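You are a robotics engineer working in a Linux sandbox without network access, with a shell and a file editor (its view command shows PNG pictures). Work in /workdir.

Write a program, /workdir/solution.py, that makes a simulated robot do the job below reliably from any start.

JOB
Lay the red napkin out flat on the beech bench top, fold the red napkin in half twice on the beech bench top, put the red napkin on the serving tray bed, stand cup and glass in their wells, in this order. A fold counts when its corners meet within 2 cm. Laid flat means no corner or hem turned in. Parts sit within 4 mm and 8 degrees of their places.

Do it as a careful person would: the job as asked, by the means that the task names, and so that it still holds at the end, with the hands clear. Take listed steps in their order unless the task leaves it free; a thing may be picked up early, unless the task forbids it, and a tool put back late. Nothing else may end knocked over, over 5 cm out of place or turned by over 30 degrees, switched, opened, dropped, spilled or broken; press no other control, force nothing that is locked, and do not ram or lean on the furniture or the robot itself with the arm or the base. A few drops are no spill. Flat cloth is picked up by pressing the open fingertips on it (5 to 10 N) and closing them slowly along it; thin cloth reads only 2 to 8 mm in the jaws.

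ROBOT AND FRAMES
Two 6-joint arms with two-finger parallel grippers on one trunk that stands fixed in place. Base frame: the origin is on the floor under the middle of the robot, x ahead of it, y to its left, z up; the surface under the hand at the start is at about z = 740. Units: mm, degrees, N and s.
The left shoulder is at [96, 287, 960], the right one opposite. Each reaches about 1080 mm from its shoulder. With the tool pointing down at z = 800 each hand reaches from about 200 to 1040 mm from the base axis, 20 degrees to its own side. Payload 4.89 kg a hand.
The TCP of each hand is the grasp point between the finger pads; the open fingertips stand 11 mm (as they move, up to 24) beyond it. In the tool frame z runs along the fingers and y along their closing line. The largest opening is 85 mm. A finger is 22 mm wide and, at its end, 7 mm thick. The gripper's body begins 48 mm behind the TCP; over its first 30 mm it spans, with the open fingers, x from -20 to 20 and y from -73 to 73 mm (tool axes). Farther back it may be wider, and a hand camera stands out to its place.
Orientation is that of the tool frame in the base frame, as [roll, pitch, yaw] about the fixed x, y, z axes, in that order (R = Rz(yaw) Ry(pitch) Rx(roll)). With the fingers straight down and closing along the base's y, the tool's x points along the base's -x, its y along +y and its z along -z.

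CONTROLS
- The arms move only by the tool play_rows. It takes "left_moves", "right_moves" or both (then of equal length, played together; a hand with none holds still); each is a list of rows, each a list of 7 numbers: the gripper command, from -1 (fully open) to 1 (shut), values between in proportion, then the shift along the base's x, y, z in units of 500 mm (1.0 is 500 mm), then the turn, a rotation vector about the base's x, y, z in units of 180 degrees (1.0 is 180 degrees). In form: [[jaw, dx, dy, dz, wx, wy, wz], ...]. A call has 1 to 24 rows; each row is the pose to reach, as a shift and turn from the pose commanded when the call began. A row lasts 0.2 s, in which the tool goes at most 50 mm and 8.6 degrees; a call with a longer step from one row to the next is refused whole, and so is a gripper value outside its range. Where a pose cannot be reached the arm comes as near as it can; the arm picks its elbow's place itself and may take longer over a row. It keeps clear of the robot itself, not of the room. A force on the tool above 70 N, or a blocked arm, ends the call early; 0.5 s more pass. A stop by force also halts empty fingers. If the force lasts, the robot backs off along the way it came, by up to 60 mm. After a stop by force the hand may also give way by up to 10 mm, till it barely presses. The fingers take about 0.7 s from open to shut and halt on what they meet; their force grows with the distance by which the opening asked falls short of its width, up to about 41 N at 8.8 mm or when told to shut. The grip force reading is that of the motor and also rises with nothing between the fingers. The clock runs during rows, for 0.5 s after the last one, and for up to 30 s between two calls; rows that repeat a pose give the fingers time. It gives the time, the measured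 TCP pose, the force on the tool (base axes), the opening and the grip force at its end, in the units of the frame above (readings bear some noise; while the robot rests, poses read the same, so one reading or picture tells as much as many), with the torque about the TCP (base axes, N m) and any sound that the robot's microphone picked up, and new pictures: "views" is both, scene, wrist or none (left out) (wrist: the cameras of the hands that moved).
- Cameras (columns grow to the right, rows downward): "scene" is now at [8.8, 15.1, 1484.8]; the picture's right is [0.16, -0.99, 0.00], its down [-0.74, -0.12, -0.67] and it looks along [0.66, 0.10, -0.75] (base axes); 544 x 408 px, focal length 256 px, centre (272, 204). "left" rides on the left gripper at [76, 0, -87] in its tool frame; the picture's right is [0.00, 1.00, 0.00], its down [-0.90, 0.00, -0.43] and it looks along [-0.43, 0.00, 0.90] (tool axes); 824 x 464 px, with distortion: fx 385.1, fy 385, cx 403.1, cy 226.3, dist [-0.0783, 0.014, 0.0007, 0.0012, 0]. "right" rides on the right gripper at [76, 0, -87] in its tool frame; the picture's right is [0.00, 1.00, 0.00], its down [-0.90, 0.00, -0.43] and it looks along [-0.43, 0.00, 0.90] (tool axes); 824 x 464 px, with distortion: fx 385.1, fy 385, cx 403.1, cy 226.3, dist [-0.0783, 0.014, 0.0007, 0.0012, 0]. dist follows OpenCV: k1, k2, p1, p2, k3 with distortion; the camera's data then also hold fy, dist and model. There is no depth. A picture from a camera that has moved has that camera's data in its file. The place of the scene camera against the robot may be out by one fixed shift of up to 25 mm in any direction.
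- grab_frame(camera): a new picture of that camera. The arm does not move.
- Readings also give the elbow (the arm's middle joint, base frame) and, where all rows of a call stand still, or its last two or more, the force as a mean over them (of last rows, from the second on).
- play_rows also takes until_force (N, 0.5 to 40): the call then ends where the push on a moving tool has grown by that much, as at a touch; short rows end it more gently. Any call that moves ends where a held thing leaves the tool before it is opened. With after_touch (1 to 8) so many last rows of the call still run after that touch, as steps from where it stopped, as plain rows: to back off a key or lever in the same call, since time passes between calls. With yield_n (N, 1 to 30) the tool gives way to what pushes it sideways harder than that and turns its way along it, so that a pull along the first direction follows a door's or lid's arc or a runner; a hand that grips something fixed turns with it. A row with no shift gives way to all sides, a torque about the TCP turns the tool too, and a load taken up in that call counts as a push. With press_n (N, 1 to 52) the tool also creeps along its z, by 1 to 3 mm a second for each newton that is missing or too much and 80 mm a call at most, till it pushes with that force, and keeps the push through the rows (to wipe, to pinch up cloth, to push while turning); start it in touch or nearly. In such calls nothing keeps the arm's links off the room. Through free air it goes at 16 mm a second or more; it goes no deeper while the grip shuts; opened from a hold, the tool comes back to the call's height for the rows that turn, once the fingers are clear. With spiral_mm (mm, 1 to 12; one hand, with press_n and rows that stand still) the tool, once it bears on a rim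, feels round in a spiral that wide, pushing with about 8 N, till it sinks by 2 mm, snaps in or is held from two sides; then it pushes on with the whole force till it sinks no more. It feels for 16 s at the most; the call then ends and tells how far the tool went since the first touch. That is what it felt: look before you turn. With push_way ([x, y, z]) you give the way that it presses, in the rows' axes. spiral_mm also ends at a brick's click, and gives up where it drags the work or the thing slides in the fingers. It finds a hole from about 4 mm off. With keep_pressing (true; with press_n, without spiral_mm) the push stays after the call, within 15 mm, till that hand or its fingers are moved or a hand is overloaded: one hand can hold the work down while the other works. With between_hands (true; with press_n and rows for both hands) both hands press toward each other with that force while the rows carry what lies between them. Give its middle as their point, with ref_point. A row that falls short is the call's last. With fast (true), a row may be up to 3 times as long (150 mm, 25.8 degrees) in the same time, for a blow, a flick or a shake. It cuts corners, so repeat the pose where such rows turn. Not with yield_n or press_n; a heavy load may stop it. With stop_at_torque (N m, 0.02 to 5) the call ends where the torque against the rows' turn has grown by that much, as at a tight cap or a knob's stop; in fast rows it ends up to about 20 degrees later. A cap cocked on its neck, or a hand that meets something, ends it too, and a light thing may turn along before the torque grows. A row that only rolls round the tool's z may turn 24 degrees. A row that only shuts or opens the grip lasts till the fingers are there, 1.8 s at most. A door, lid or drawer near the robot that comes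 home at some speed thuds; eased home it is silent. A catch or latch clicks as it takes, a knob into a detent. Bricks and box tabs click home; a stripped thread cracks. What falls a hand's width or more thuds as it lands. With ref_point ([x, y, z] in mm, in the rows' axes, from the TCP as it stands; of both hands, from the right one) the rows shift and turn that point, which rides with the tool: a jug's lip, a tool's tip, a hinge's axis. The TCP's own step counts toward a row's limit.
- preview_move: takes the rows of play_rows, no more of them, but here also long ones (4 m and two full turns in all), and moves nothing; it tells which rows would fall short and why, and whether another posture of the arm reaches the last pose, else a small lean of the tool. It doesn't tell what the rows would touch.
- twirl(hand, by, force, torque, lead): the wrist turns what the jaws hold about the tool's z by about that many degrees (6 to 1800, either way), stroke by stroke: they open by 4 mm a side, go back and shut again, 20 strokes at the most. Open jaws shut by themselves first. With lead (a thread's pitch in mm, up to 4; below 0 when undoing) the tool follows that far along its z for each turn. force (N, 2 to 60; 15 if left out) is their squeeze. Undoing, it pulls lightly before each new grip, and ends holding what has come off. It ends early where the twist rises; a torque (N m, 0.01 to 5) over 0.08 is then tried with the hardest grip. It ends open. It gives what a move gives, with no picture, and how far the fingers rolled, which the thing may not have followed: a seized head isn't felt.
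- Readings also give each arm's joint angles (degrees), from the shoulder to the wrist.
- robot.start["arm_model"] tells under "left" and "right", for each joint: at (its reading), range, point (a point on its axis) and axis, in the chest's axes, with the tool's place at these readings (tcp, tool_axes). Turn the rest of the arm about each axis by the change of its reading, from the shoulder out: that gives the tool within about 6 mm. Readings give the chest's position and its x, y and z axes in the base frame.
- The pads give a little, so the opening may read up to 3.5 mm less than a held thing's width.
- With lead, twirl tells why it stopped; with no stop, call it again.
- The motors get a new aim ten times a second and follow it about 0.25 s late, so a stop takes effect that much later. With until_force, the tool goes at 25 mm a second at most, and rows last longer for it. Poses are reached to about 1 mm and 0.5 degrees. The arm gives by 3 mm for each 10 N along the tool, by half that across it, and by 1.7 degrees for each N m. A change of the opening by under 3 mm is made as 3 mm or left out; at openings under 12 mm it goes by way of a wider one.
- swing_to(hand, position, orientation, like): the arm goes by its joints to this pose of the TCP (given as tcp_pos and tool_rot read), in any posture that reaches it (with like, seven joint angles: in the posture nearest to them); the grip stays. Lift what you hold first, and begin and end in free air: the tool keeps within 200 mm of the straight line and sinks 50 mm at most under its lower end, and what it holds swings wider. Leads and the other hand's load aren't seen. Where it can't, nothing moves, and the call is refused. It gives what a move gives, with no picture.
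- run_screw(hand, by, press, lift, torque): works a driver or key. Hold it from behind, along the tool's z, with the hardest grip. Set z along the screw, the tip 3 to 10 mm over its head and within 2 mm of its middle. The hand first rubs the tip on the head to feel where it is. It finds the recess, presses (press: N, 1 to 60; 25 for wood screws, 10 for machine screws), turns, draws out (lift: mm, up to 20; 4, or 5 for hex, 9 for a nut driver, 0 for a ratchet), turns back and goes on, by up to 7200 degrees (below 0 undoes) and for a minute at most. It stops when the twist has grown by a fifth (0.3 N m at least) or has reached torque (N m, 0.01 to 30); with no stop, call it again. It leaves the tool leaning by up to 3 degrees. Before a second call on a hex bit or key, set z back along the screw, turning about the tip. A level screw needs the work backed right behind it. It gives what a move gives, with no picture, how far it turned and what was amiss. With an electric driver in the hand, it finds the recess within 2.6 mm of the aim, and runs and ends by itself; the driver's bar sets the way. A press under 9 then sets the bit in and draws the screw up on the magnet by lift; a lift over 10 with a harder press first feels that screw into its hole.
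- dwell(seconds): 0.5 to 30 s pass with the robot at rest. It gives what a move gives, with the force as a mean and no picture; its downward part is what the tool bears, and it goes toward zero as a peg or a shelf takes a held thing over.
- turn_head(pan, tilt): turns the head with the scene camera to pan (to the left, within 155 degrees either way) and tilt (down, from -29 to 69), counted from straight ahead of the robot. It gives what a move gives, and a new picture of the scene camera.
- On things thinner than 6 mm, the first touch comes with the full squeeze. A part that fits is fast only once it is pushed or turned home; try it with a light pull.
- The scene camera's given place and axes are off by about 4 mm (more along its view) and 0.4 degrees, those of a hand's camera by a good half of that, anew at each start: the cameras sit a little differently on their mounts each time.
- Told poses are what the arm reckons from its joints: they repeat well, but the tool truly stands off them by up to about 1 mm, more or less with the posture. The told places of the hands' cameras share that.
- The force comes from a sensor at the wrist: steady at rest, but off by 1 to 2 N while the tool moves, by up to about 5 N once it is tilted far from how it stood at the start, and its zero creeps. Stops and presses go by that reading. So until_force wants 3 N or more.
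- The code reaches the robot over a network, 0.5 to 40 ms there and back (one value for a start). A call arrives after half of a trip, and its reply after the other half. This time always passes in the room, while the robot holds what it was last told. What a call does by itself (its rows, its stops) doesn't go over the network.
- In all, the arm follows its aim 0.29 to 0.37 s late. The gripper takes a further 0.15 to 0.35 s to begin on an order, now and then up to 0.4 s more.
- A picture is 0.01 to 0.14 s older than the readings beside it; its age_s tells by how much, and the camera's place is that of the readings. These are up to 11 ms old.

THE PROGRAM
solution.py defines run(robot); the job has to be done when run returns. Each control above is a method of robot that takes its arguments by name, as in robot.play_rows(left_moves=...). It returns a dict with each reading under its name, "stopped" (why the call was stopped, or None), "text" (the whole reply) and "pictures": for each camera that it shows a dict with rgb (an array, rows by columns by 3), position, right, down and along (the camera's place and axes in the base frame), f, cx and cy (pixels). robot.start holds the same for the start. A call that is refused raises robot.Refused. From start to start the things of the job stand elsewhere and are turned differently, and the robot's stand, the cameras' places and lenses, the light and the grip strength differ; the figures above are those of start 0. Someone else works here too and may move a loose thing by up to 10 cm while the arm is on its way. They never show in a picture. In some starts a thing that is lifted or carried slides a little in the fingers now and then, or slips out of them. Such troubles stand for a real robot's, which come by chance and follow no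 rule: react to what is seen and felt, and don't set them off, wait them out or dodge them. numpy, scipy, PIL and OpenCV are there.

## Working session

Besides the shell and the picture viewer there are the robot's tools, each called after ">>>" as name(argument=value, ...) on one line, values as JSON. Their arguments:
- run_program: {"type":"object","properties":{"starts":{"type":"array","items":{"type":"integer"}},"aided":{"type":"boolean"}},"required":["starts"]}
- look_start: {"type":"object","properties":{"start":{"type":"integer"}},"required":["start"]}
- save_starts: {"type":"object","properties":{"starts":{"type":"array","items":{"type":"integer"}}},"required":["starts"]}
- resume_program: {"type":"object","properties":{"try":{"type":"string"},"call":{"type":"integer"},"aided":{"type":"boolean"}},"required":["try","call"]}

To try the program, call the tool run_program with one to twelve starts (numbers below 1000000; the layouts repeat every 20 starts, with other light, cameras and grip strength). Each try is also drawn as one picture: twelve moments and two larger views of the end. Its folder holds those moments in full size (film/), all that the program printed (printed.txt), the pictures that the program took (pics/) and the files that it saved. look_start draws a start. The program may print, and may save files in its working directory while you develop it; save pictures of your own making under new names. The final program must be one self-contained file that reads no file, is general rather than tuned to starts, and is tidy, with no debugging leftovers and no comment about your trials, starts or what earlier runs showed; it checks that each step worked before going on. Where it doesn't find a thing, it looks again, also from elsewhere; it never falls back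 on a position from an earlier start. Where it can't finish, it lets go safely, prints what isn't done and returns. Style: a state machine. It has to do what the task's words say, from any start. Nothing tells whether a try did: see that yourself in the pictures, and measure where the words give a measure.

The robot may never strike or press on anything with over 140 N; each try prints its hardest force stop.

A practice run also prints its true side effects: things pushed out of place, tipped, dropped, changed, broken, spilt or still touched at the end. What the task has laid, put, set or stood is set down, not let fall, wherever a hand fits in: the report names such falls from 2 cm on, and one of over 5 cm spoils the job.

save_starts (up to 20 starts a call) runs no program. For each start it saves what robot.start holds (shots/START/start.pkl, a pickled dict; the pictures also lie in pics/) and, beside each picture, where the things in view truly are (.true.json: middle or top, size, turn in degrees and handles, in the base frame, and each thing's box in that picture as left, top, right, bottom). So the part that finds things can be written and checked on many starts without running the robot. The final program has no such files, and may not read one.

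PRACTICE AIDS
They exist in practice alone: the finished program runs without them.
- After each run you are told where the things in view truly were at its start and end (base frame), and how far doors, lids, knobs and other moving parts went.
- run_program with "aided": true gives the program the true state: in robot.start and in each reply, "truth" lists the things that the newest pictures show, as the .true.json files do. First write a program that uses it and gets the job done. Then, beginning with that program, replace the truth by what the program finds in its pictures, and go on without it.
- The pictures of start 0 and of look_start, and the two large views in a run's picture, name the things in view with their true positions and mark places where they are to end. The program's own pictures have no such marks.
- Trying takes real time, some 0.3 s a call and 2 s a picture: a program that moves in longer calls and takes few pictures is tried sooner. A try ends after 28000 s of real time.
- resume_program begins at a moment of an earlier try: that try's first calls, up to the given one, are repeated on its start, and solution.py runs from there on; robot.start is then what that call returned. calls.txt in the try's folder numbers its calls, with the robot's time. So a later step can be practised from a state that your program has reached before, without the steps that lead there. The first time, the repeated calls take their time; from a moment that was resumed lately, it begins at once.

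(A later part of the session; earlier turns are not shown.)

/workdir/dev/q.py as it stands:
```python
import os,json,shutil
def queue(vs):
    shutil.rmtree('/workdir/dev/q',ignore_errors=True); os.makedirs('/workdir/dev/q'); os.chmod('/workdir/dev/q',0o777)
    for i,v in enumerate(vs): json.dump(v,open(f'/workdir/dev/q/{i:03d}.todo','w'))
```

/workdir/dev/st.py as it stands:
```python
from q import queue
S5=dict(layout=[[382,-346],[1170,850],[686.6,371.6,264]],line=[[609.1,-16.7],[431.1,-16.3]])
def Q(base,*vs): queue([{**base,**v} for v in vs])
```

```bash
cd /workdir; cat src/d_skills.py
```

```text
# ------------------------------------------------------------------ skills

class Worker:
    """What the robot can do with its eyes and hands; each skill checks its result or raises a Setback."""

    def __init__(self, robot):
        self.hands = Hands(robot)
        self.cup, self.glass = Cup(), Glass()
        self.layout = self.napkin_xy = None
        self.laid_toward, self.doubted, self.misses = np.zeros(2), False, 0

    # --- looking

    def view(self, xy, height, hands=HANDS[::-1]):
        """A picture of xy from this height, taken by the free hand that gets most easily straight over it."""
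        poses, options = self.hands.poses(), []
        stances = [(0, 0, 12), (0, 0, 0), (0, 0, 24), (12, 0, 0), (24, 0, -12), (36, 0, -24),
                   (0, 20, 12), (0, -20, 12), (12, 30, 0), (12, -30, 0)]
        for h in (h for h in hands if not self.hands.holding[h]):
            for yaw, (ahead, aside, back) in itertools.product(np.arange(-180, 180, 30), stances):
                over = xy - height * turned(np.tan(np.radians([ahead, aside])), yaw)
                p = nearest_yaw(h, looking_down(over, height, yaw, back), prefer=poses[h][3])
                if Arm(h, p).is_possible() and (not self.hands.holding[other(h)] or room_beside(h, p, poses) > 25):
                    cost = (norm(p[:3] - poses[h][:3]) + 5 * abs(p[3] - poses[h][3]) + 400 * hands.index(h)
                            + 20 * abs(back + ahead - 12) + 50 * np.hypot(ahead, aside))
                    options.append((cost, h, p))
        for _, h, p in sorted(options, key=lambda option: option[0])[:40]:
            if self.hands.route({h: p}) is not None:
                self.hands.travel({h: p})
                return self.hands.picture(h)
        raise Setback("no place to look from")

    def see_napkin(self, around=None, height=430.0, cell=1.5):
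        """The napkin's whole outline, from as many pictures as that takes."""
        aim = centre = self.napkin_xy if around is None else around
        pictures = []
        for _ in range(4):
            pictures.append(self.view(aim, height))
            cloth = Cloth(pictures, self.layout.bench, Grid.around(centre, 380, 3.0))
            centre, unseen = cloth.centre, cloth.unseen_edge()
            if len(unseen) < 3:
                self.napkin_xy = centre
                low, high = cloth.outline.min(0) - 60, cloth.outline.max(0) + 60
                return Cloth(pictures, self.layout.bench, Grid(low, high, cell))
            aim = unseen[np.argmin(cdist(unseen, unseen).sum(1))]
            aim = aim + 40 * unit(aim - centre)
        raise Setback("the napkin's outline was not seen all round")

    def locate(self, vessel, hands=HANDS[::-1]):
        xy = vessel.trace(self.view(vessel.xy, vessel.floor + vessel.height + 200, hands), vessel.xy)
        if xy is None:
            vessel.xy = None
            raise Setback(f"the {vessel.name} is not where it was")
        vessel.xy = xy

    def locate_tray(self):
        """Looks down into the empty wells and brings the tray's place up to date."""
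        tray, vessels = self.layout.tray, [v for v in self.layout.vessels if v.floor == 0]
        local = np.array([v.well for v in vessels])
        picture = self.view(tray.at(local.mean(0)), 250.0, ["left"])
        found = [v.trace_well(picture, tray.at(v.well)) for v in vessels]
        if any(xy is None for xy in found) or abs(norm(found[0] - found[-1]) - norm(local[0] - local[-1])) > 4:
            raise Setback("the tray is not where it was")
        yaw = bearing(found[0] - found[1]) - bearing(local[0] - local[1]) if len(found) > 1 else tray.yaw
        self.layout.tray = Tray(np.mean(found, axis=0) - turned(local.mean(0), yaw), yaw)
        log('tray', self.layout.tray.centre, round(yaw, 1), found)  #dev

    def calibrate(self, hand, xy, level, trace):
        """Finds how the camera sits on its mount, from a circle seen from opposite sides at two heights."""
        heights = (level + 190, level + 340)
        for yaw in Arm(hand, pose(xy, 0, 0)).azimuth + np.array([-90, -70, -110, -50, -130]):
            poses = [looking_down(xy, z, yaw + turn) for z, turn in zip(heights + heights[::-1], (0, 0, 180, 180))]
            if all(Arm(hand, p).is_possible() for p in poses):
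                break
        terms, found = [], []
        for p in poses:
            self.hands.travel({hand: p})
            self.hands.call("dwell", seconds=0.5)
            picture = self.hands.picture(hand)
            centre = trace(picture, xy)
            if centre is None:
                raise Setback("a round mark was lost from view")
            across, distance = picture.axes[:2, :2].T, picture.origin[2] - BENCH_Z - level
            terms.append(np.c_[np.eye(2), -across, -across * distance])
            found.append(centre)
        solution, *_ = np.linalg.lstsq(np.vstack(terms), np.hstack(found), rcond=None)
        misfit = np.abs(np.vstack(terms) @ solution - np.hstack(found)).max()
        log('calibrated', hand, solution[:4], solution[4:] * 57.3, 'misfit', round(misfit, 2))  #dev
        if misfit > 1.5:
            raise Setback("a round mark moved while it was measured")
        self.hands.mounting[hand] = self.hands.mounting[hand] + solution[2:]
        return solution[:2]

    # --- cup and glass

    def vessel_grips(self, hand, vessel):
        """Upright grips round the rim, clear of the handle and of the other vessel, best first."""
        neighbour = self.cup if vessel is self.glass else self.glass
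        apart, options = neighbour.xy - vessel.xy, []
        for yaw in np.arange(-180, 180, 15.0):
            p = nearest_yaw(hand, pose(vessel.xy, vessel.floor + vessel.height - 28, yaw))
            off_handle = 0 if vessel.handle is None else abs(wrap(yaw - vessel.handle, 180))
            fingers = np.outer([-60, 60], heading(yaw + 90))
            room = np.linalg.norm(fingers - apart, axis=1).min()
            arms = [Arm(hand, at_height(p, z)) for z in (height_of(p), Hands.TRAVEL_HEIGHT)]
            if off_handle < 45 and room > 55 and arms[1].spare_reach() > 4 and all(a.is_possible() for a in arms):
                cost = off_handle / 30 + max(110 - room, 0) / 20 + abs(p[3] - Arm(hand, p).azimuth) / 90
                options.append((cost, p))
        return [p for _, p in sorted(options, key=lambda option: option[0])]

    def carry_way(self, hand, vessel, goal, napkin):
        """Points from the vessel to the goal that keep on the bench, clear of the other vessel and,
        unless it lies on the tray and there is no way round, of the napkin."""
        neighbour = self.cup if vessel is self.glass else self.glass
        off_cloth = napkin.grid.depth(~napkin.mask, border=False)

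        def rooms(xy):
            reach = np.linalg.norm(xy - Arm.base_of(hand)[:2], axis=-1)
            return np.array([np.minimum(self.layout.bench.depth(xy) - 45, Arm.walls[1] - 195 - xy[..., 1]),
                             reach - 300, 880 - reach,
                             np.linalg.norm(xy - neighbour.xy, axis=-1) - 115,
                             napkin.grid.sample(off_cloth, xy, outside=999) - 65])

        least = np.minimum(rooms(np.array([vessel.xy, goal])).min(1) - 3, 0)
        for count in (5, 4)[:1 + int(self.layout.tray.distance(napkin.centre) < 0)]:
            way = way_between(vessel.xy, goal, lambda xy: (rooms(xy) >= least[:, None, None])[:count].all(0))
            if way is not None and np.linalg.norm(np.diff(way, axis=0), axis=1).sum() < norm(goal - vessel.xy) + 300:
                return way
        return None

    def parking_way(self, hand, vessel, napkin):
        """A way for the left hand to a free spot off the workplace, or for the right hand to hand it over."""
        layout, workplace = self.layout, self.layout.workplace()
        neighbour = self.cup if vessel is self.glass else self.glass
        spots = layout.bench.grid(30.0).points().reshape(-1, 2)
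        free = ((layout.bench.depth(spots) > 50) & (spots[:, 1] < Arm.walls[1] - 195) & (layout.tray.distance(spots) > 70)
                & (np.linalg.norm(spots - neighbour.xy, axis=1) > 135) & (cdist(spots, napkin.outline).min(1) > 90))
        for h in {hand, "left"}:
            free &= np.abs(np.linalg.norm(spots - Arm.base_of(h)[:2], axis=1) - 575) < 225
        cost = np.linalg.norm(spots - vessel.xy, axis=1)
        if hand == "left":
            bed, well = layout.tray.at(Tray.BED), layout.tray.at(vessel.well)
            to_well = np.linspace(spots, well, 12)
            cost = (np.linalg.norm(spots - well, axis=1)
                    + 2 * np.maximum(190 - np.linalg.norm(to_well - bed, axis=-1), 0).max(0)
                    + 3 * np.maximum(300 - cdist(spots, np.linspace(workplace, bed, 12)).min(1), 0)
                    + 4 * np.maximum(500 - np.linalg.norm(spots - workplace, axis=1), 0)
                    + 4 * np.maximum(workplace[1] + 380 - spots[:, 1], 0))
        if norm(vessel.xy - Arm.base_of(hand)[:2]) > 850 or not self.vessel_grips(hand, vessel):
            return None
        spots = (spot for spot in spots[free][np.argsort(cost[free])] if all(
            Arm(h, pose(spot + (0, 15), z, 0)).is_possible() for h in {hand, "left"} for z in (15, 70, 130)))
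        ways = (self.carry_way(hand, vessel, spot, napkin) for spot in itertools.islice(spots, 12))
        return next((way for way in ways if way is not None), None)

    def move_vessel(self, hand, vessel, way, floor):
        """Carries the vessel, just clear of what is under it, and sets it down on the floor at the way's end."""
        hands, goal = self.hands, way[-1]
        grip = next((p for p in self.vessel_grips(hand, vessel)
                     if hands.route({hand: shifted(p, up=55)}) is not None), None)
        if grip is None:
            raise Setback(f"no grip on the {vessel.name}")
        hands.travel({hand: shifted(grip, up=55)})
        seen = vessel.trace(hands.picture(hand), vessel.xy, strict=False)
        if seen is None or norm(seen - vessel.xy) > 8:
            raise Setback(f"the {vessel.name} has moved")
        if hands.move({hand: [grip]}, step=5.0, until_force=8):
            raise Setback(f"the fingers met the {vessel.name} too early")
        hands.grip([hand], [2 * vessel.radius + 10] * 2 + [2 * vessel.radius - 7] * 4)
        show(hands, 'gripped ' + vessel.name)  #dev
        if abs(hands.gap(hand) - 2 * vessel.radius) > 5.5:
            raise Setback(f"the {vessel.name} was not gripped")
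        hands.holding[hand] = vessel
        standing = height_of(grip) - vessel.floor
        tray = self.layout.tray
        ground = (Tray.HEIGHT + 12) * (tray.distance(way) < 160)
        heights = standing + 10 + ndimage.maximum_filter1d(ground, 3)
        swing = Arm(hand, pose(goal, 0, 0)).azimuth - Arm(hand, grip).azimuth
        swing = np.clip(grip[3], *grip[3] + swing + np.array([-25, 25])) - grip[3]
        poses = [pose(xy, z, grip[3] + swing * t) for xy, z, t in zip(way, heights, np.linspace(0, 1, len(way)))]
        stride = max(1, int(24 / np.linalg.norm(np.diff(way, axis=0), axis=1).max()))
        hands.move({hand: poses[:-1:stride] + poses[-1:]}, step=25.0)
        vessel.xy = goal
        self.set_down(hand, at_height(poses[-1], standing + floor), feel=floor > 0)
        vessel.floor = floor

    def set_down(self, hand, goal, feel=False):
        """Lowers a held vessel until it bears; if that is too early, it feels for the well."""
        hands, vessel = self.hands, self.hands.holding[hand]
        carrying = hands.force(hand)[2]
        for _ in range(4):
            touched = hands.move({hand: [shifted(goal, up=-4)]}, step=2.5, short=True, until_force=4)
            show(hands, f'touched {touched} {hands.pose(hand)[2] - goal[2]:.1f} carrying {carrying}')  #dev
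            if not touched or hands.pose(hand)[2] < goal[2] + 1 or hands.force(hand)[2] > carrying + 2.5:
                break
        if feel and hands.pose(hand)[2] > goal[2] + 3:
            hands.grip([hand], [hands.jaw[hand]] * 3, press_n=6, spiral_mm=4)
            show(hands, f'spiralled {hands.pose(hand)[2] - goal[2]:.1f}')  #dev
        hands.holding[hand] = None
        hands.grip([hand], [2 * vessel.radius + 8] * 2 + [OPEN - 5] * 2)
        hands.move({hand: [shifted(hands.pose(hand), up=55)]}, step=20.0, short=True)

    # --- cloth

    def pinch(self, grips, opening, force=7.0, expected=None):
        """Presses the open fingertips on the cloth and closes them slowly along it."""
        hands, names = self.hands, list(grips)
        hands.travel({h: at_height(p, HOVER) for h, p in grips.items()}, gap=opening)
        self.confirm(names[-1], expected)
        hands.move({h: [at_height(p, 5 + 0.15 * norm(p[4:]) + self.layout.level(p))] for h, p in grips.items()},
                   step=25.0)
        closing = [*np.arange(opening - 5, 44, -5), *np.arange(min(opening - 10, 42), 11, -10)]
        hands.grip(names, [opening] * 5 + closing + [0] * 6, press_n=force)
        show(hands, 'pinched')  #dev
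        hands.holding.update({h: "napkin" for h in names})
        if min(map(hands.gap, names)) < 1.0:
            self.release(names, opening)
            self.misses += 1
            raise Missed("the fingers closed on nothing")
        self.misses = 0

    def confirm(self, hand, expected):
        """Makes sure, just before touching it, that the napkin still lies as it was seen."""
        self.doubted = expected is not None and not self.doubted and expected.has_moved_in(self.hands.picture(hand))
        if self.doubted:
            raise Setback("the napkin has moved")

    def check_cloth_held(self):
        for h in HANDS:
            if self.hands.holding[h] == "napkin" and self.hands.gap(h) < 0.7:
                self.hands.holding[h] = None
                raise Setback(f"the {h} hand has no cloth")

    def edge_grips(self, hand, xy, closing, poses, room=Hands.ROOM):
        """The grips that close along this direction at xy and keep clear of a hand that holds the cloth."""
        grips = [grip_at(hand, xy, bearing(closing) + turn) for turn in (90, -90)]
        grips = [p for p in grips if p is not None and (other(hand) not in poses or all(
            room_beside(hand, at_height(p, z), poses) > room for z in (0, Hands.TRAVEL_HEIGHT)))]
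        return sorted(grips, key=lambda p: abs(p[3] - Arm(hand, p).azimuth) + 5 * norm(p[4:]))

    def slide(self, spot, shift, turn, level=0.0, expected=None):
        """Presses the open fingertips lightly on the cloth at this spot, and shifts and turns it with them."""
        hands, options = self.hands, []
        for h, yaw in itertools.product(HANDS, np.arange(-180, 180, 15)):
            grip = grip_at(h, spot, yaw)
            if grip is not None:
                way = [within_reach(h, pose(spot + share * shift, 0, grip[3] + part * turn))
                       for share, part in ((0.5, 0.0), (1.0, 1.0))]
                if all(Arm(h, p).is_possible() for p in way):
                    cost = 20 * sum(norm(p[4:]) for p in [grip] + way) + abs(grip[3] + turn / 2 - Arm(h, grip).azimuth)
                    options.append((cost + norm(spot - Arm.base_of(h)[:2]) / 5, h, grip, way))
        for _, h, grip, way in sorted(options, key=lambda option: option[0]):
            goals = {h: at_height(grip, HOVER), other(h): Hands.REST[other(h)]}
            if hands.route(goals) is not None and hands.is_free(goals, {h: [grip] + way}):
                break
        else:
            raise Setback("the napkin is out of reach")
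        hands.travel(goals, gap=64.0)
        self.confirm(h, expected)
        hands.move({h: [at_height(grip, level + 4)]}, step=25.0)
        hands.grip([h], [64.0] * 5, press_n=4)
        pressed = height_of(hands.pose(h))
        hands.move({h: [at_height(p, pressed) for p in way]}, step=20.0, press_n=4)
        hands.move({h: [at_height(hands.pose(h), HOVER)]}, short=True)
        self.napkin_xy = spot + shift + turned(self.napkin_xy - spot, turn)

    def sweep(self, corner, outward):
        """Brushes outward over a corner, just clear of flat cloth, so that what stands up is laid down."""
        for h in sorted(HANDS, key=lambda h: norm(corner - Arm.base_of(h)[:2])):
            for grip in self.edge_grips(h, corner + 12 * outward, outward, {}):
                last = at_height(grip, 4 + 0.2 * norm(grip[4:]))
                first = shifted(last, -62 * outward)
                if self.hands.route({h: at_height(first, HOVER)}) is not None:
                    self.hands.travel({h: at_height(first, HOVER)}, gap=0.0)
                    self.hands.move({h: [first]}, step=25.0)
                    self.hands.move({h: [last, at_height(last, 30)]}, step=10.0)
                    return

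    def lay(self, plan, taut=None, shaken=False):
        """Lifts the held cloth till it hangs, draws it out to the width taut and lays it down."""
        hands, laying = self.hands, plan.laying
        hands.move(plan.lifting, step=35.0)
        hands.call("dwell", seconds=1.0)
        self.check_cloth_held()
        truth(hands, 'hang')  #dev
        if taut:
            before = hands.poses()
            apart = before["left"][:2] - before["right"][:2]
            spread = unit(apart) * np.clip(taut - norm(apart), 0, 130) / 2
            if norm(spread) > 1:
                hands.move({h: [within_reach(h, shifted(before[h], SIDE[h] * spread))] for h in HANDS},
                           step=3.0, until_force=3.5)
                show(hands, f'stretched from {norm(apart):.0f} to {norm(hands.pose("left")[:2] - hands.pose("right")[:2]):.0f}')  #dev
                laying = {h: [within_reach(h, shifted(p, hands.pose(h)[:2] - before[h][:2])) for p in way]
                          for h, way in laying.items()}
        if shaken:
            self.shake()
            hands.call("dwell", seconds=1.0)
            truth(hands, 'shaken')  #dev
        hands.move({h: [at_height(p, height_of(p) + self.layout.level(p) * (height_of(p) < 20)) for p in way[1:]]
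                    for h, way in laying.items()}, step=25.0)
        self.check_cloth_held()
        self.napkin_xy, self.laid_toward = plan.centre, plan.forward

    def release(self, names, opening=34.0):
        """Opens the fingers and draws them back along themselves."""
        hands = self.hands
        for h in names:
            hands.holding[h] = None
        poses = {h: hands.pose(h) for h in names}
        hands.move({h: [shifted(p, up=6)] * 3 for h, p in poses.items()}, gap=opening, short=True)
        hands.move({h: [within_reach(h, p - np.r_[90 * tool_axes(p)[:, 2], 0, 0, 0])] for h, p in poses.items()},
                   short=True)

    def plan_pair(self, options, plan_lay):
        """The first of these pairs of grips that the hands get to and from which a lay can follow, with that lay."""
        for grips in options:
            if self.hands.route({h: at_height(p, HOVER) for h, p in grips.items()}) is not None:
                plan = plan_lay(grips)
                if plan:
                    return grips, plan
        return None, None

    def shake(self):
        """Shakes the hanging cloth, so that what is folded into it falls out."""
        poses = self.hands.poses()
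        ahead = left_of(unit(poses["right"][:2] - poses["left"][:2]))
        beats = V.get('beats', [(0, 70), (0, -10), (0, 70), (0, -10), (0, 70), (0, 0), (0, 0)])
        self.hands.play({h: [shifted(p, s * ahead, z) for s, z in beats] for h, p in poses.items()},
                        {h: [0.0] * len(beats) for h in HANDS}, fast=True)

    def let_go(self):
        """Sets down whatever is held and lifts the open hands clear."""
        hands = self.hands
        for step in [self.put_vessel_down, self.put_cloth_down] * 3:
            with contextlib.suppress(Setback):
                step()
        hands.holding = {h: None for h in HANDS}
        hands.grip(HANDS, [max(70.0, *hands.jaw.values())] * 3)
        low = {h: p for h, p in hands.poses().items() if height_of(p) < Hands.TRAVEL_HEIGHT - 10}
        if low:
            hands.move({h: [within_reach(h, at_height(p, Hands.TRAVEL_HEIGHT))] for h, p in low.items()},
                       step=30.0, short=True)

    def put_vessel_down(self):
        for h, held in self.hands.holding.items():
            if isinstance(held, Vessel):
                held.xy = None
                self.set_down(h, at_height(self.hands.pose(h), held.height - 28))

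    def put_cloth_down(self):
        hands = self.hands
        poses = {h: p for h, p in hands.poses().items() if hands.holding[h] == "napkin" and height_of(p) > 45}
        for share in (1.0, 0.5, 0.0)[:3 * bool(poses)]:
            inward = share * (self.layout.workplace() - middle_of(poses))
            ways = {h: [within_reach(h, at_height(shifted(p, inward), 25))] for h, p in poses.items()}
            if hands.is_free(hands.poses(), ways):
                return hands.move(ways, step=30.0)
```

```bash
cd /workdir; cat src/e_job.py; cd dev; python3 -c "
from st import *
Q({**S5,'mount':[[-1.9,0.8,0.2,0.3],[0.1,-1.0,0.0,0.1]]}, dict())"; ls q
```

```text
# ------------------------------------------------------------------ the state machine

class Job(Worker):
    """Each state is a method that does one step and returns the next state."""
    MOST_SETBACKS, MOST_STEPS = 14, 90

    def __init__(self, robot):
        super().__init__(robot)
        self.calibrated = set()
        self.folds = self.relays = self.picks = self.pulls = 0
        self.napkin_served = False
        self.cloth = self.quad = self.plan = self.holder = self.closed_corner = None
        self.holds_corner = self.swept = False

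    def run(self):
        state, setbacks = self.survey, 0
        for _ in range(self.MOST_STEPS):
            log('==', state.__name__, self.hands.reading['time_s'])  #dev
            if state.__name__ == V.get('stop') or self.hands.reading['time_s'] > V.get('limit', 2000) or setbacks > V.get('setbacks', 99): break  #dev
            try:
                state = state()
            except Setback as setback:
                print(f"{state.__name__}: {setback}")
                log('SETBACK', setback)  #dev
                setbacks += 1
                if isinstance(setback, Missed) and self.misses < 3:
                    state = state if any(self.hands.holding.values()) else self.look_at_napkin
                else:
                    state = self.recover
            if state is None or setbacks > self.MOST_SETBACKS:
                break
        self.finish()

    def finish(self):
        try:
            self.let_go()
            self.hands.travel(Hands.REST)
        except Setback as setback:
            print(f"finish: {setback}")
        undone = [what for what, done in (
            ("fold the napkin twice", self.folds == 2), ("put the napkin on the tray", self.napkin_served),
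            ("stand the cup in its well", self.cup.served), ("stand the glass in its well", self.glass.served))
            if not done]
        print("Not done: " + "; ".join(undone) if undone else "Done.")

    def recover(self):
        if "napkin" in self.hands.holding.values() and self.folds < 2:
            self.folds = 0
        self.misses = 0
        self.let_go()
        return self.survey

    def survey(self):
        """Looks over the whole bench with both hands and finds everything on it."""
        hands, pictures = self.hands, []
        for x, back in ((510, 25), (630, 0)):
            hands.travel({h: looking_down((x, y), 480, 0, back) for h, y in zip(HANDS, (450, -170))})
            pictures += [hands.picture(h) for h in HANDS]
        bench = self.layout.bench if self.layout else Bench(pictures)
        Arm.walls = bench.high
        self.layout = Layout(bench, Tray.find(pictures, bench), (self.cup, self.glass))
        self.cloth = Cloth(pictures, bench, bench.grid(3.0))
        self.napkin_xy = self.cloth.centre
        grid = bench.grid(1.5)
        points = grid.points()
        allowed = ((bench.depth(points) > 15) * (self.cloth.grid.sample(np.float32(self.cloth.mask), points) < 0.5)
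                   * np.where(self.layout.tray.distance(points) < 0, 0.7, 1.0))
        for vessel in (self.cup, self.glass):
            if vessel.xy is None:
                vessel.xy = vessel.search(pictures, grid, allowed)
                if vessel.xy is None:
                    raise Setback(f"the {vessel.name} was not found")
                vessel.parked = False
                vessel.floor = 0.0 if self.layout.tray.distance(vessel.xy) > 0 else 10.0
            allowed *= np.linalg.norm(points - vessel.xy, axis=-1) > 45
        log('layout', bench.low, bench.high, self.layout.tray.centre, self.layout.tray.yaw, self.cup.xy, self.glass.xy, self.napkin_xy, self.layout.workplace())  #dev
        return self.prepare

    def prepare(self):
        """Calibrates each hand's camera once, and then goes on with whatever is still to do."""
        glass = self.glass
        if "left" not in self.calibrated:
            try:
                self.locate_tray()
            except Setback:
                self.layout.tray = Tray(self.layout.tray.centre, self.layout.tray.yaw + 180)
                self.locate_tray()
            self.calibrate("left", self.layout.tray.at(glass.well), Tray.HEIGHT, glass.trace_well)
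            self.calibrated.add("left")
        if "right" not in self.calibrated:
            near, glass.xy = glass.xy, None
            glass.xy = self.calibrate("right", near, glass.height, glass.trace)
            self.calibrated.add("right")
        if self.napkin_served:
            return self.serve_vessel
        return self.clear_workplace

    def clear_workplace(self):
        """Stands the cup and the glass aside, where the left hand can fetch them later."""
        in_the_way = [v for v in self.layout.vessels
                      if not v.parked and (v.floor > 0 or norm(v.xy - self.layout.workplace()) < 480)]
        for vessel in sorted(in_the_way, key=lambda v: norm(v.xy - Arm.base_of("left")[:2])):
            self.locate(vessel)
            for hand in HANDS:
                way = self.parking_way(hand, vessel, self.cloth)
                if way is not None:
                    self.move_vessel(hand, vessel, way, 0.0)
                    vessel.parked = hand == "left"
                    return self.clear_workplace
        if in_the_way:
            raise Setback("no way to stand the cup and the glass aside")
        return self.look_at_napkin

    def look_at_napkin(self):
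        return (self.inspect, self.check_first_fold, self.check_second_fold)[self.folds]

    # --- laying the napkin flat

    def inspect(self):
        """Decides from the napkin's outline how to get it flat."""
        self.folds = 0
        self.cloth = self.see_napkin()
        quad = self.quad = Quad(self.cloth)
        share = quad.area / NAPKIN ** 2
        log('quad share', round(share, 3), 'sides', quad.sides, 'diag', quad.diagonals, 'blunt', quad.bluntness, 'dents', quad.dents, 'corners', quad.corners.round().tolist())  #dev
        self.heap = truth(self.hands, 'inspected', fresh=False)  #dev
        spread = (share > 0.93 and quad.sides.min() > NAPKIN - 20 and quad.dents.max() < 18
                  and self.layout.room(quad.corners).min() > 0)
        if spread and quad.bluntness.max() > 5 and not self.swept:
            return self.smooth_corners
        if spread and quad.bluntness.max() < 7:
            self.relays = 0
            if self.pulls < 3 and (np.ptp(quad.diagonals) > 6 or quad.diagonals.min() < 1.4 * NAPKIN):
                return self.square_up
            return self.first_fold
        self.swept = False
        self.pulls = 0
        if share > 0.55 and self.relays < 4:
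            return self.relay
        self.relays = 0
        return self.open_heap

    def heap_ends(self):
        oc = self.heap[:, :2]; e1 = unit(oc[3] - oc[0]); e2 = left_of(e1)  #dev
        names = dict(O=(0, 0), FL=(203, 68), FR=(251, 10), R=(150, -204), LL=(-32, -51))  #dev
        ends = []  #dev
        for n in V['first']:  #dev
            q = oc[0] + names[n][0] * e1 + names[n][1] * e2; o = self.cloth.outline; o = o[np.linalg.norm(o - q, axis=1) < 40]  #dev
            ends.append(o[np.argmax(o @ unit(q - self.cloth.centre))])  #dev
        return ends  #dev

    def open_heap(self):
        """Lifts the heap by the ends of one of its sides, shakes it out and lays it down."""
        cloth = self.cloth
        if self.picks == 0: a, b = self.heap_ends()  #dev
        else:  #dev
            a, b = max(((self.quad.tips[k], self.quad.tips[(k + 1) % 4]) for k in range(4)), key=lambda e: min(norm(e[0] - e[1]), 330) + 100 * unit((e[0] + e[1]) / 2 - cloth.centre) @ -self.laid_toward)  #dev
        along = unit(b - a)
        inward = left_of(along) * np.sign(left_of(along) @ (cloth.centre - a))
        points = [cloth.border(end + way * 24 * along, inward) + 13 * inward for end, way in ((a, 1), (b, -1))]
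        if self.picks == 0 and V['first'][0] == 'O': points[0] = a - 18 * cloth.outward(a)  #dev
        if self.picks == 0 and V['first'][0] == 'LL': points[0] = a - 15 * cloth.outward(a) + 8 * along  #dev
        upright = [grips for grips in pairs_of_grips(*points) if max(norm(p[4:]) for p in grips.values()) < 9]
        grips, plan = self.plan_pair(upright[:4], lambda grips: FROM_A_HEAP.plan(
            self.layout, grips, grips, [bearing(inward), bearing(-inward)], [0, 180]))
        if plan is None:
            spot = cloth.centre + 30 * unit(self.layout.workplace() - cloth.centre)
            self.slide(spot, self.layout.workplace() - cloth.centre, wrap(90 - bearing(along), 180), expected=cloth)
            return self.inspect
        log('heap ends', a, b, plan.centre, bearing(plan.forward), bearing(-inward))  #dev
        self.pinch(grips, 42, expected=cloth)
        self.picks += 1
        self.lay(plan, taut=V.get('taut') if self.picks == 1 else None, shaken=V.get('shake'))
        self.release(HANDS, 46)
        return self.inspect

    def relay(self):
        """Takes the best hem by its ends, rather the one that trailed last, and lays the napkin down afresh, the same side up."""
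        quad, inset, side = self.quad, 12.0, 42.0
        flaws = (quad.bluntness + np.roll(quad.bluntness, -1) + quad.dents / 2
                 + np.abs(quad.sides - NAPKIN) / 3)
        flaws -= [20 * left_of(quad.along(k)) @ self.laid_toward for k in range(4)]
        for k in np.argsort(flaws):
            along, inward = quad.along(k), left_of(quad.along(k))
            ends = [corner + way * (side + blunt) * along for corner, blunt, way in zip(
                (quad.corner(k), quad.corner(k + 1)), np.roll(np.maximum(quad.bluntness - 4, 0), -k), (1, -1))]
            shares = [(end - quad.corner(k)) @ along / quad.sides[k] for end in ends]
            points = [quad.on_side(k, share) + inset * inward for share in shares]
            grips, plan = self.plan_pair(pairs_of_grips(*points)[:4], lambda grips: FROM_A_HEM.plan(
                self.layout, grips, grips, [bearing(-inward)], [0, 180]))
            if plan:
                log('relay side', k, flaws, plan.centre, bearing(plan.forward))  #dev
                self.pinch(grips, 40, expected=self.cloth)
                self.relays += 1
                self.lay(plan, taut=norm(points[0] - points[1]) + NAPKIN + 2 - quad.sides[k])
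                self.release(HANDS, 40)
                return self.inspect
        return self.open_heap

    def smooth_corners(self):
        self.swept = True
        for corner in self.quad.corners[self.quad.bluntness > 5]:
            self.sweep(corner, unit(corner - self.quad.centre))
        return self.inspect

    def square_up(self):
        """Presses on the ends of the shorter diagonal and draws them apart."""
        self.pulls += 1
        hands, k = self.hands, int(np.argmin(self.quad.diagonals))
        a, b = self.quad.corner(k), self.quad.corner(k + 2)
        pull = np.clip(1.425 * NAPKIN - self.quad.diagonals[k], 5, 25)
        for grips in pairs_of_grips(a - 28 * unit(a - b), b + 28 * unit(a - b)):
            hover = {h: at_height(p, HOVER) for h, p in grips.items()}
            if hands.route(hover) is not None:
                hands.travel(hover, gap=0.0)
                self.confirm("right", self.cloth)
                hands.move({h: [at_height(p, 4)] for h, p in grips.items()}, step=25.0)
                hands.grip(HANDS, [0] * 5, press_n=4)
                outward = unit(grips["left"][:2] - grips["right"][:2]) * pull / 2
                hands.move({h: [shifted(p, SIDE[h] * outward)] for h, p in hands.poses().items()}, step=2.0, press_n=4)
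                hands.move({h: [at_height(p, HOVER)] for h, p in hands.poses().items()})
                break
        return self.inspect

    # --- folding

    def first_fold(self):
        """Lifts the napkin by the ends of a middle line, so that it hangs doubled, and lays it down."""
        quad, options = self.quad, []
        for k in sorted((0, 1), key=lambda k: -abs(quad.along(k)[0])):
            a, b = quad.on_side(k), quad.on_side(k + 2)
            options += pairs_of_grips(a + 14 * unit(b - a), b + 14 * unit(a - b))[:3]

        def allows_second(centre):
            return all(self.second_grips(centre + (87, aside), centre + (-87, aside)) for aside in (-12, 12))

        grips, plan = self.plan_pair(options, lambda grips: FIRST_FOLD.plan(self.layout, grips, allows_second))
        if plan is None:
            return self.relay
        log('F1 plan', plan.centre, grips)  #dev
        self.pinch(grips, 44, V.get('f1', 7.0), expected=self.cloth)
        truth(self.hands, 'pinch1')  #dev
        self.lay(plan)
        self.release(HANDS, 30)
        self.folds = 1
        return self.check_first_fold

    @staticmethod
    def second_grips(spine, hems):
        """The left hand by the middle of the fold, the right one well inside the middle of the hems."""
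        a, b = spine + V.get('ins', 18) * unit(hems - spine), hems + V.get('inh', 40) * unit(spine - hems)
        return [grips for grips in pairs_of_grips(a, b) if norm(grips["left"][:2] - a) < 1]

    def check_first_fold(self):
        self.cloth = self.see_napkin(height=380.0, cell=1.0)
        quad = self.quad = Quad(self.cloth)
        log('fold1 sides', quad.sides, 'blunt', quad.bluntness, 'dents', quad.dents, 'corners', quad.corners.round().tolist())  #dev
        truth(self.hands, 'FOLD1', fresh=False)  #dev
        return self.second_fold

    def second_fold(self):
        """Does the same across the doubled napkin, with a wide pinch that takes both layers."""
        quad, self.closed_corner = self.quad, heading(45)
        k = int(np.argmin([left_of(quad.along(k))[0] for k in range(4)]))

        def allows_towing(centre):
            return len(tow_ways(self.layout, centre + 100 * self.closed_corner, centre)) > 1

        across, middle = left_of(unit(quad.along(k) - quad.along(k + 2))), (quad.corner(k + 2) + quad.corner(k + 3)) / 2
        spine, hems = (self.cloth.border(middle, way * across) for way in (1, -1))
        log('F2 line', spine, hems, bearing(quad.along(k)), bearing(-quad.along(k + 2)))  #dev
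        grips, plan = self.plan_pair(self.second_grips(spine, hems),
                                     lambda grips: SECOND_FOLD.plan(self.layout, grips, allows_towing))
        if plan is None:
            raise Setback("no room for the second fold")
        log('F2 plan', plan.centre, grips)  #dev
        self.pinch(grips, V.get('op2', 76), V.get('f2', 5.0), expected=self.cloth)
        truth(self.hands, 'pinch2')  #dev
        [self.hands.picture(h) for h in HANDS]  #dev
        self.lay(plan)
        self.release(HANDS, 30)
        self.folds = 2
        return self.check_second_fold

    def check_second_fold(self):
        self.cloth = self.see_napkin(height=320.0, cell=1.0)
        quad = self.quad = Quad(self.cloth)
        log('fold2 sides', quad.sides, 'blunt', quad.bluntness, 'dents', quad.dents, 'corners', quad.corners.round().tolist())  #dev
        truth(self.hands, 'FOLD2', fresh=False)  #dev
        return self.serve_napkin

    # --- serving

    def serve_napkin(self):
        """Draws the folded napkin onto the tray's bed by its closed corner."""
        hands, quad = self.hands, self.quad
        self.locate_tray()
        k = int(np.argmax(quad.corners @ self.closed_corner))
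        facing = unit(quad.corner(k) - quad.centre)
        spot = quad.tips[k] - 22 * facing
        for (fingers, turns), side in itertools.product(tow_ways(self.layout, spot, quad.centre), (0, 180)):
            grip = grip_at("left", spot, bearing(facing) + side)
            if grip is None:
                continue
            way = [within_reach("left", pose(xy, 32, grip[3] + turn)) for xy, turn in zip(fingers, turns)]
            way = way[:-2] + [at_height(way[-2], 26), at_height(way[-1], 16)]
            if Hands.is_free({"left": grip, "right": Hands.REST["right"]}, {"left": way}):
                break
        else:
            raise Setback("no way onto the tray")
        hands.travel({"left": at_height(grip, Hands.TRAVEL_HEIGHT), "right": Hands.REST["right"]})
        self.pinch({"left": grip}, 56, expected=self.cloth)
        hands.move({"left": way}, step=25.0)
        self.check_cloth_held()
        self.release(["left"], 56)
        self.napkin_xy, self.closed_corner = self.layout.tray.at(Tray.BED), heading(bearing(facing) + turns[-1])
        return self.check_served

    def check_served(self):
        self.cloth = self.see_napkin(height=320.0, cell=1.0)
        quad = self.quad = Quad(self.cloth)
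        tray = self.layout.tray
        log('served off', quad.centre - tray.at(Tray.BED), 'turn', wrap(bearing(quad.along(0)) - tray.yaw, 90))  #dev
        truth(self.hands, 'SERVED', fresh=False)  #dev
        self.napkin_served = True
        return self.serve_vessel

    def serve_vessel(self):
        """Stands the cup, and then the glass, in its well."""
        vessel = next((v for v in (self.cup, self.glass) if not v.served), None)
        if vessel is None:
            return None
        if vessel.floor == 0:
            self.locate_tray()
        well = self.layout.tray.at(vessel.well)
        self.locate(vessel, ["left"])
        way = self.carry_way("left", vessel, well, self.cloth)
        if way is None:
            raise Setback(f"no way to carry the {vessel.name}")
        self.move_vessel("left", vessel, way, Tray.FLOOR)
        self.locate(vessel, ["left"])
        log('vessel off', vessel.xy - well)  #dev
        vessel.served = norm(vessel.xy - well) < 3
        return self.serve_vessel


def run(robot):
    V.update(variant())  #dev
    Job(robot).run()
000.todo
```

>>> resume_program(try="072_start5", call=112, aided=true)

```text
start 5: the program ran to its end; ended at 296 s after 34 calls; force stops 0; side effects: et napkin is still touched; picture: runs/084_start5/film.png
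truly, at the start (base frame, mm): red napkin middle [772.0, -211.0, 748.0], its own corners [[718.0, -84.0, 741.0], [820.0, -265.0, 754.0], [783.0, -164.0, 754.0], [899.0, -204.0, 749.0]], 36% lying open; beech bench top top [780.0, 250.0, 740.0], turned 90.0 degrees; serving tray bed top [693.0, 411.0, 746.0], turned 174.0 degrees; serving tray middle [689.0, 369.0, 747.0], turned 174.0 degrees; orange demitasse cup middle [476.0, -78.0, 767.0], turned -5.0 degrees; small water glass middle [536.0, -266.0, 778.0], turned 125.0 degrees; almond cookie box middle [485.0, -420.0, 759.0], turned -3.0 degrees; sugar cube box middle [608.0, -470.0, 755.0], turned -87.0 degrees; shipping label middle [725.0, -475.0, 815.0], turned -90.0 degrees; ground coffee pack middle [485.0, -515.0, 760.0], turned 2.0 degrees
truly, at the end (base frame, mm): red napkin middle [514.0, 22.0, 851.0], its own corners [[509.0, 11.0, 741.0], [469.0, 25.0, 741.0], [467.0, -4.0, 747.0], [484.0, -18.0, 748.0]], 10% lying open; beech bench top top [780.0, 250.0, 740.0], turned 90.0 degrees; serving tray bed top [693.0, 411.0, 746.0], turned 174.0 degrees; serving tray middle [689.0, 369.0, 747.0], turned 174.0 degrees; orange demitasse cup middle [433.0, 457.0, 767.0], turned 34.0 degrees; small water glass middle [441.0, 614.0, 778.0], turned -174.0 degrees; almond cookie box middle [485.0, -420.0, 759.0], turned -3.0 degrees
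truly, parts that move: brown carton left wall turns from 90 (shut) to 0 (open) degrees: 2 at the start, 2 to 2 on the way, 2 at the end; brown carton left bottom flap turns from 90 (shut) to 0 (open) degrees: 0 at the start, 0 to 0 on the way, 0 at the end; brown carton left top flap turns from 90 (shut) to 0 (open) degrees: 0 at the start, 0 to 0 on the way, 0 at the end; brown carton front bottom flap turns from 90 (shut) to 0 (open) degrees: 0 at the start, 0 to 0 on the way, 0 at the end
```

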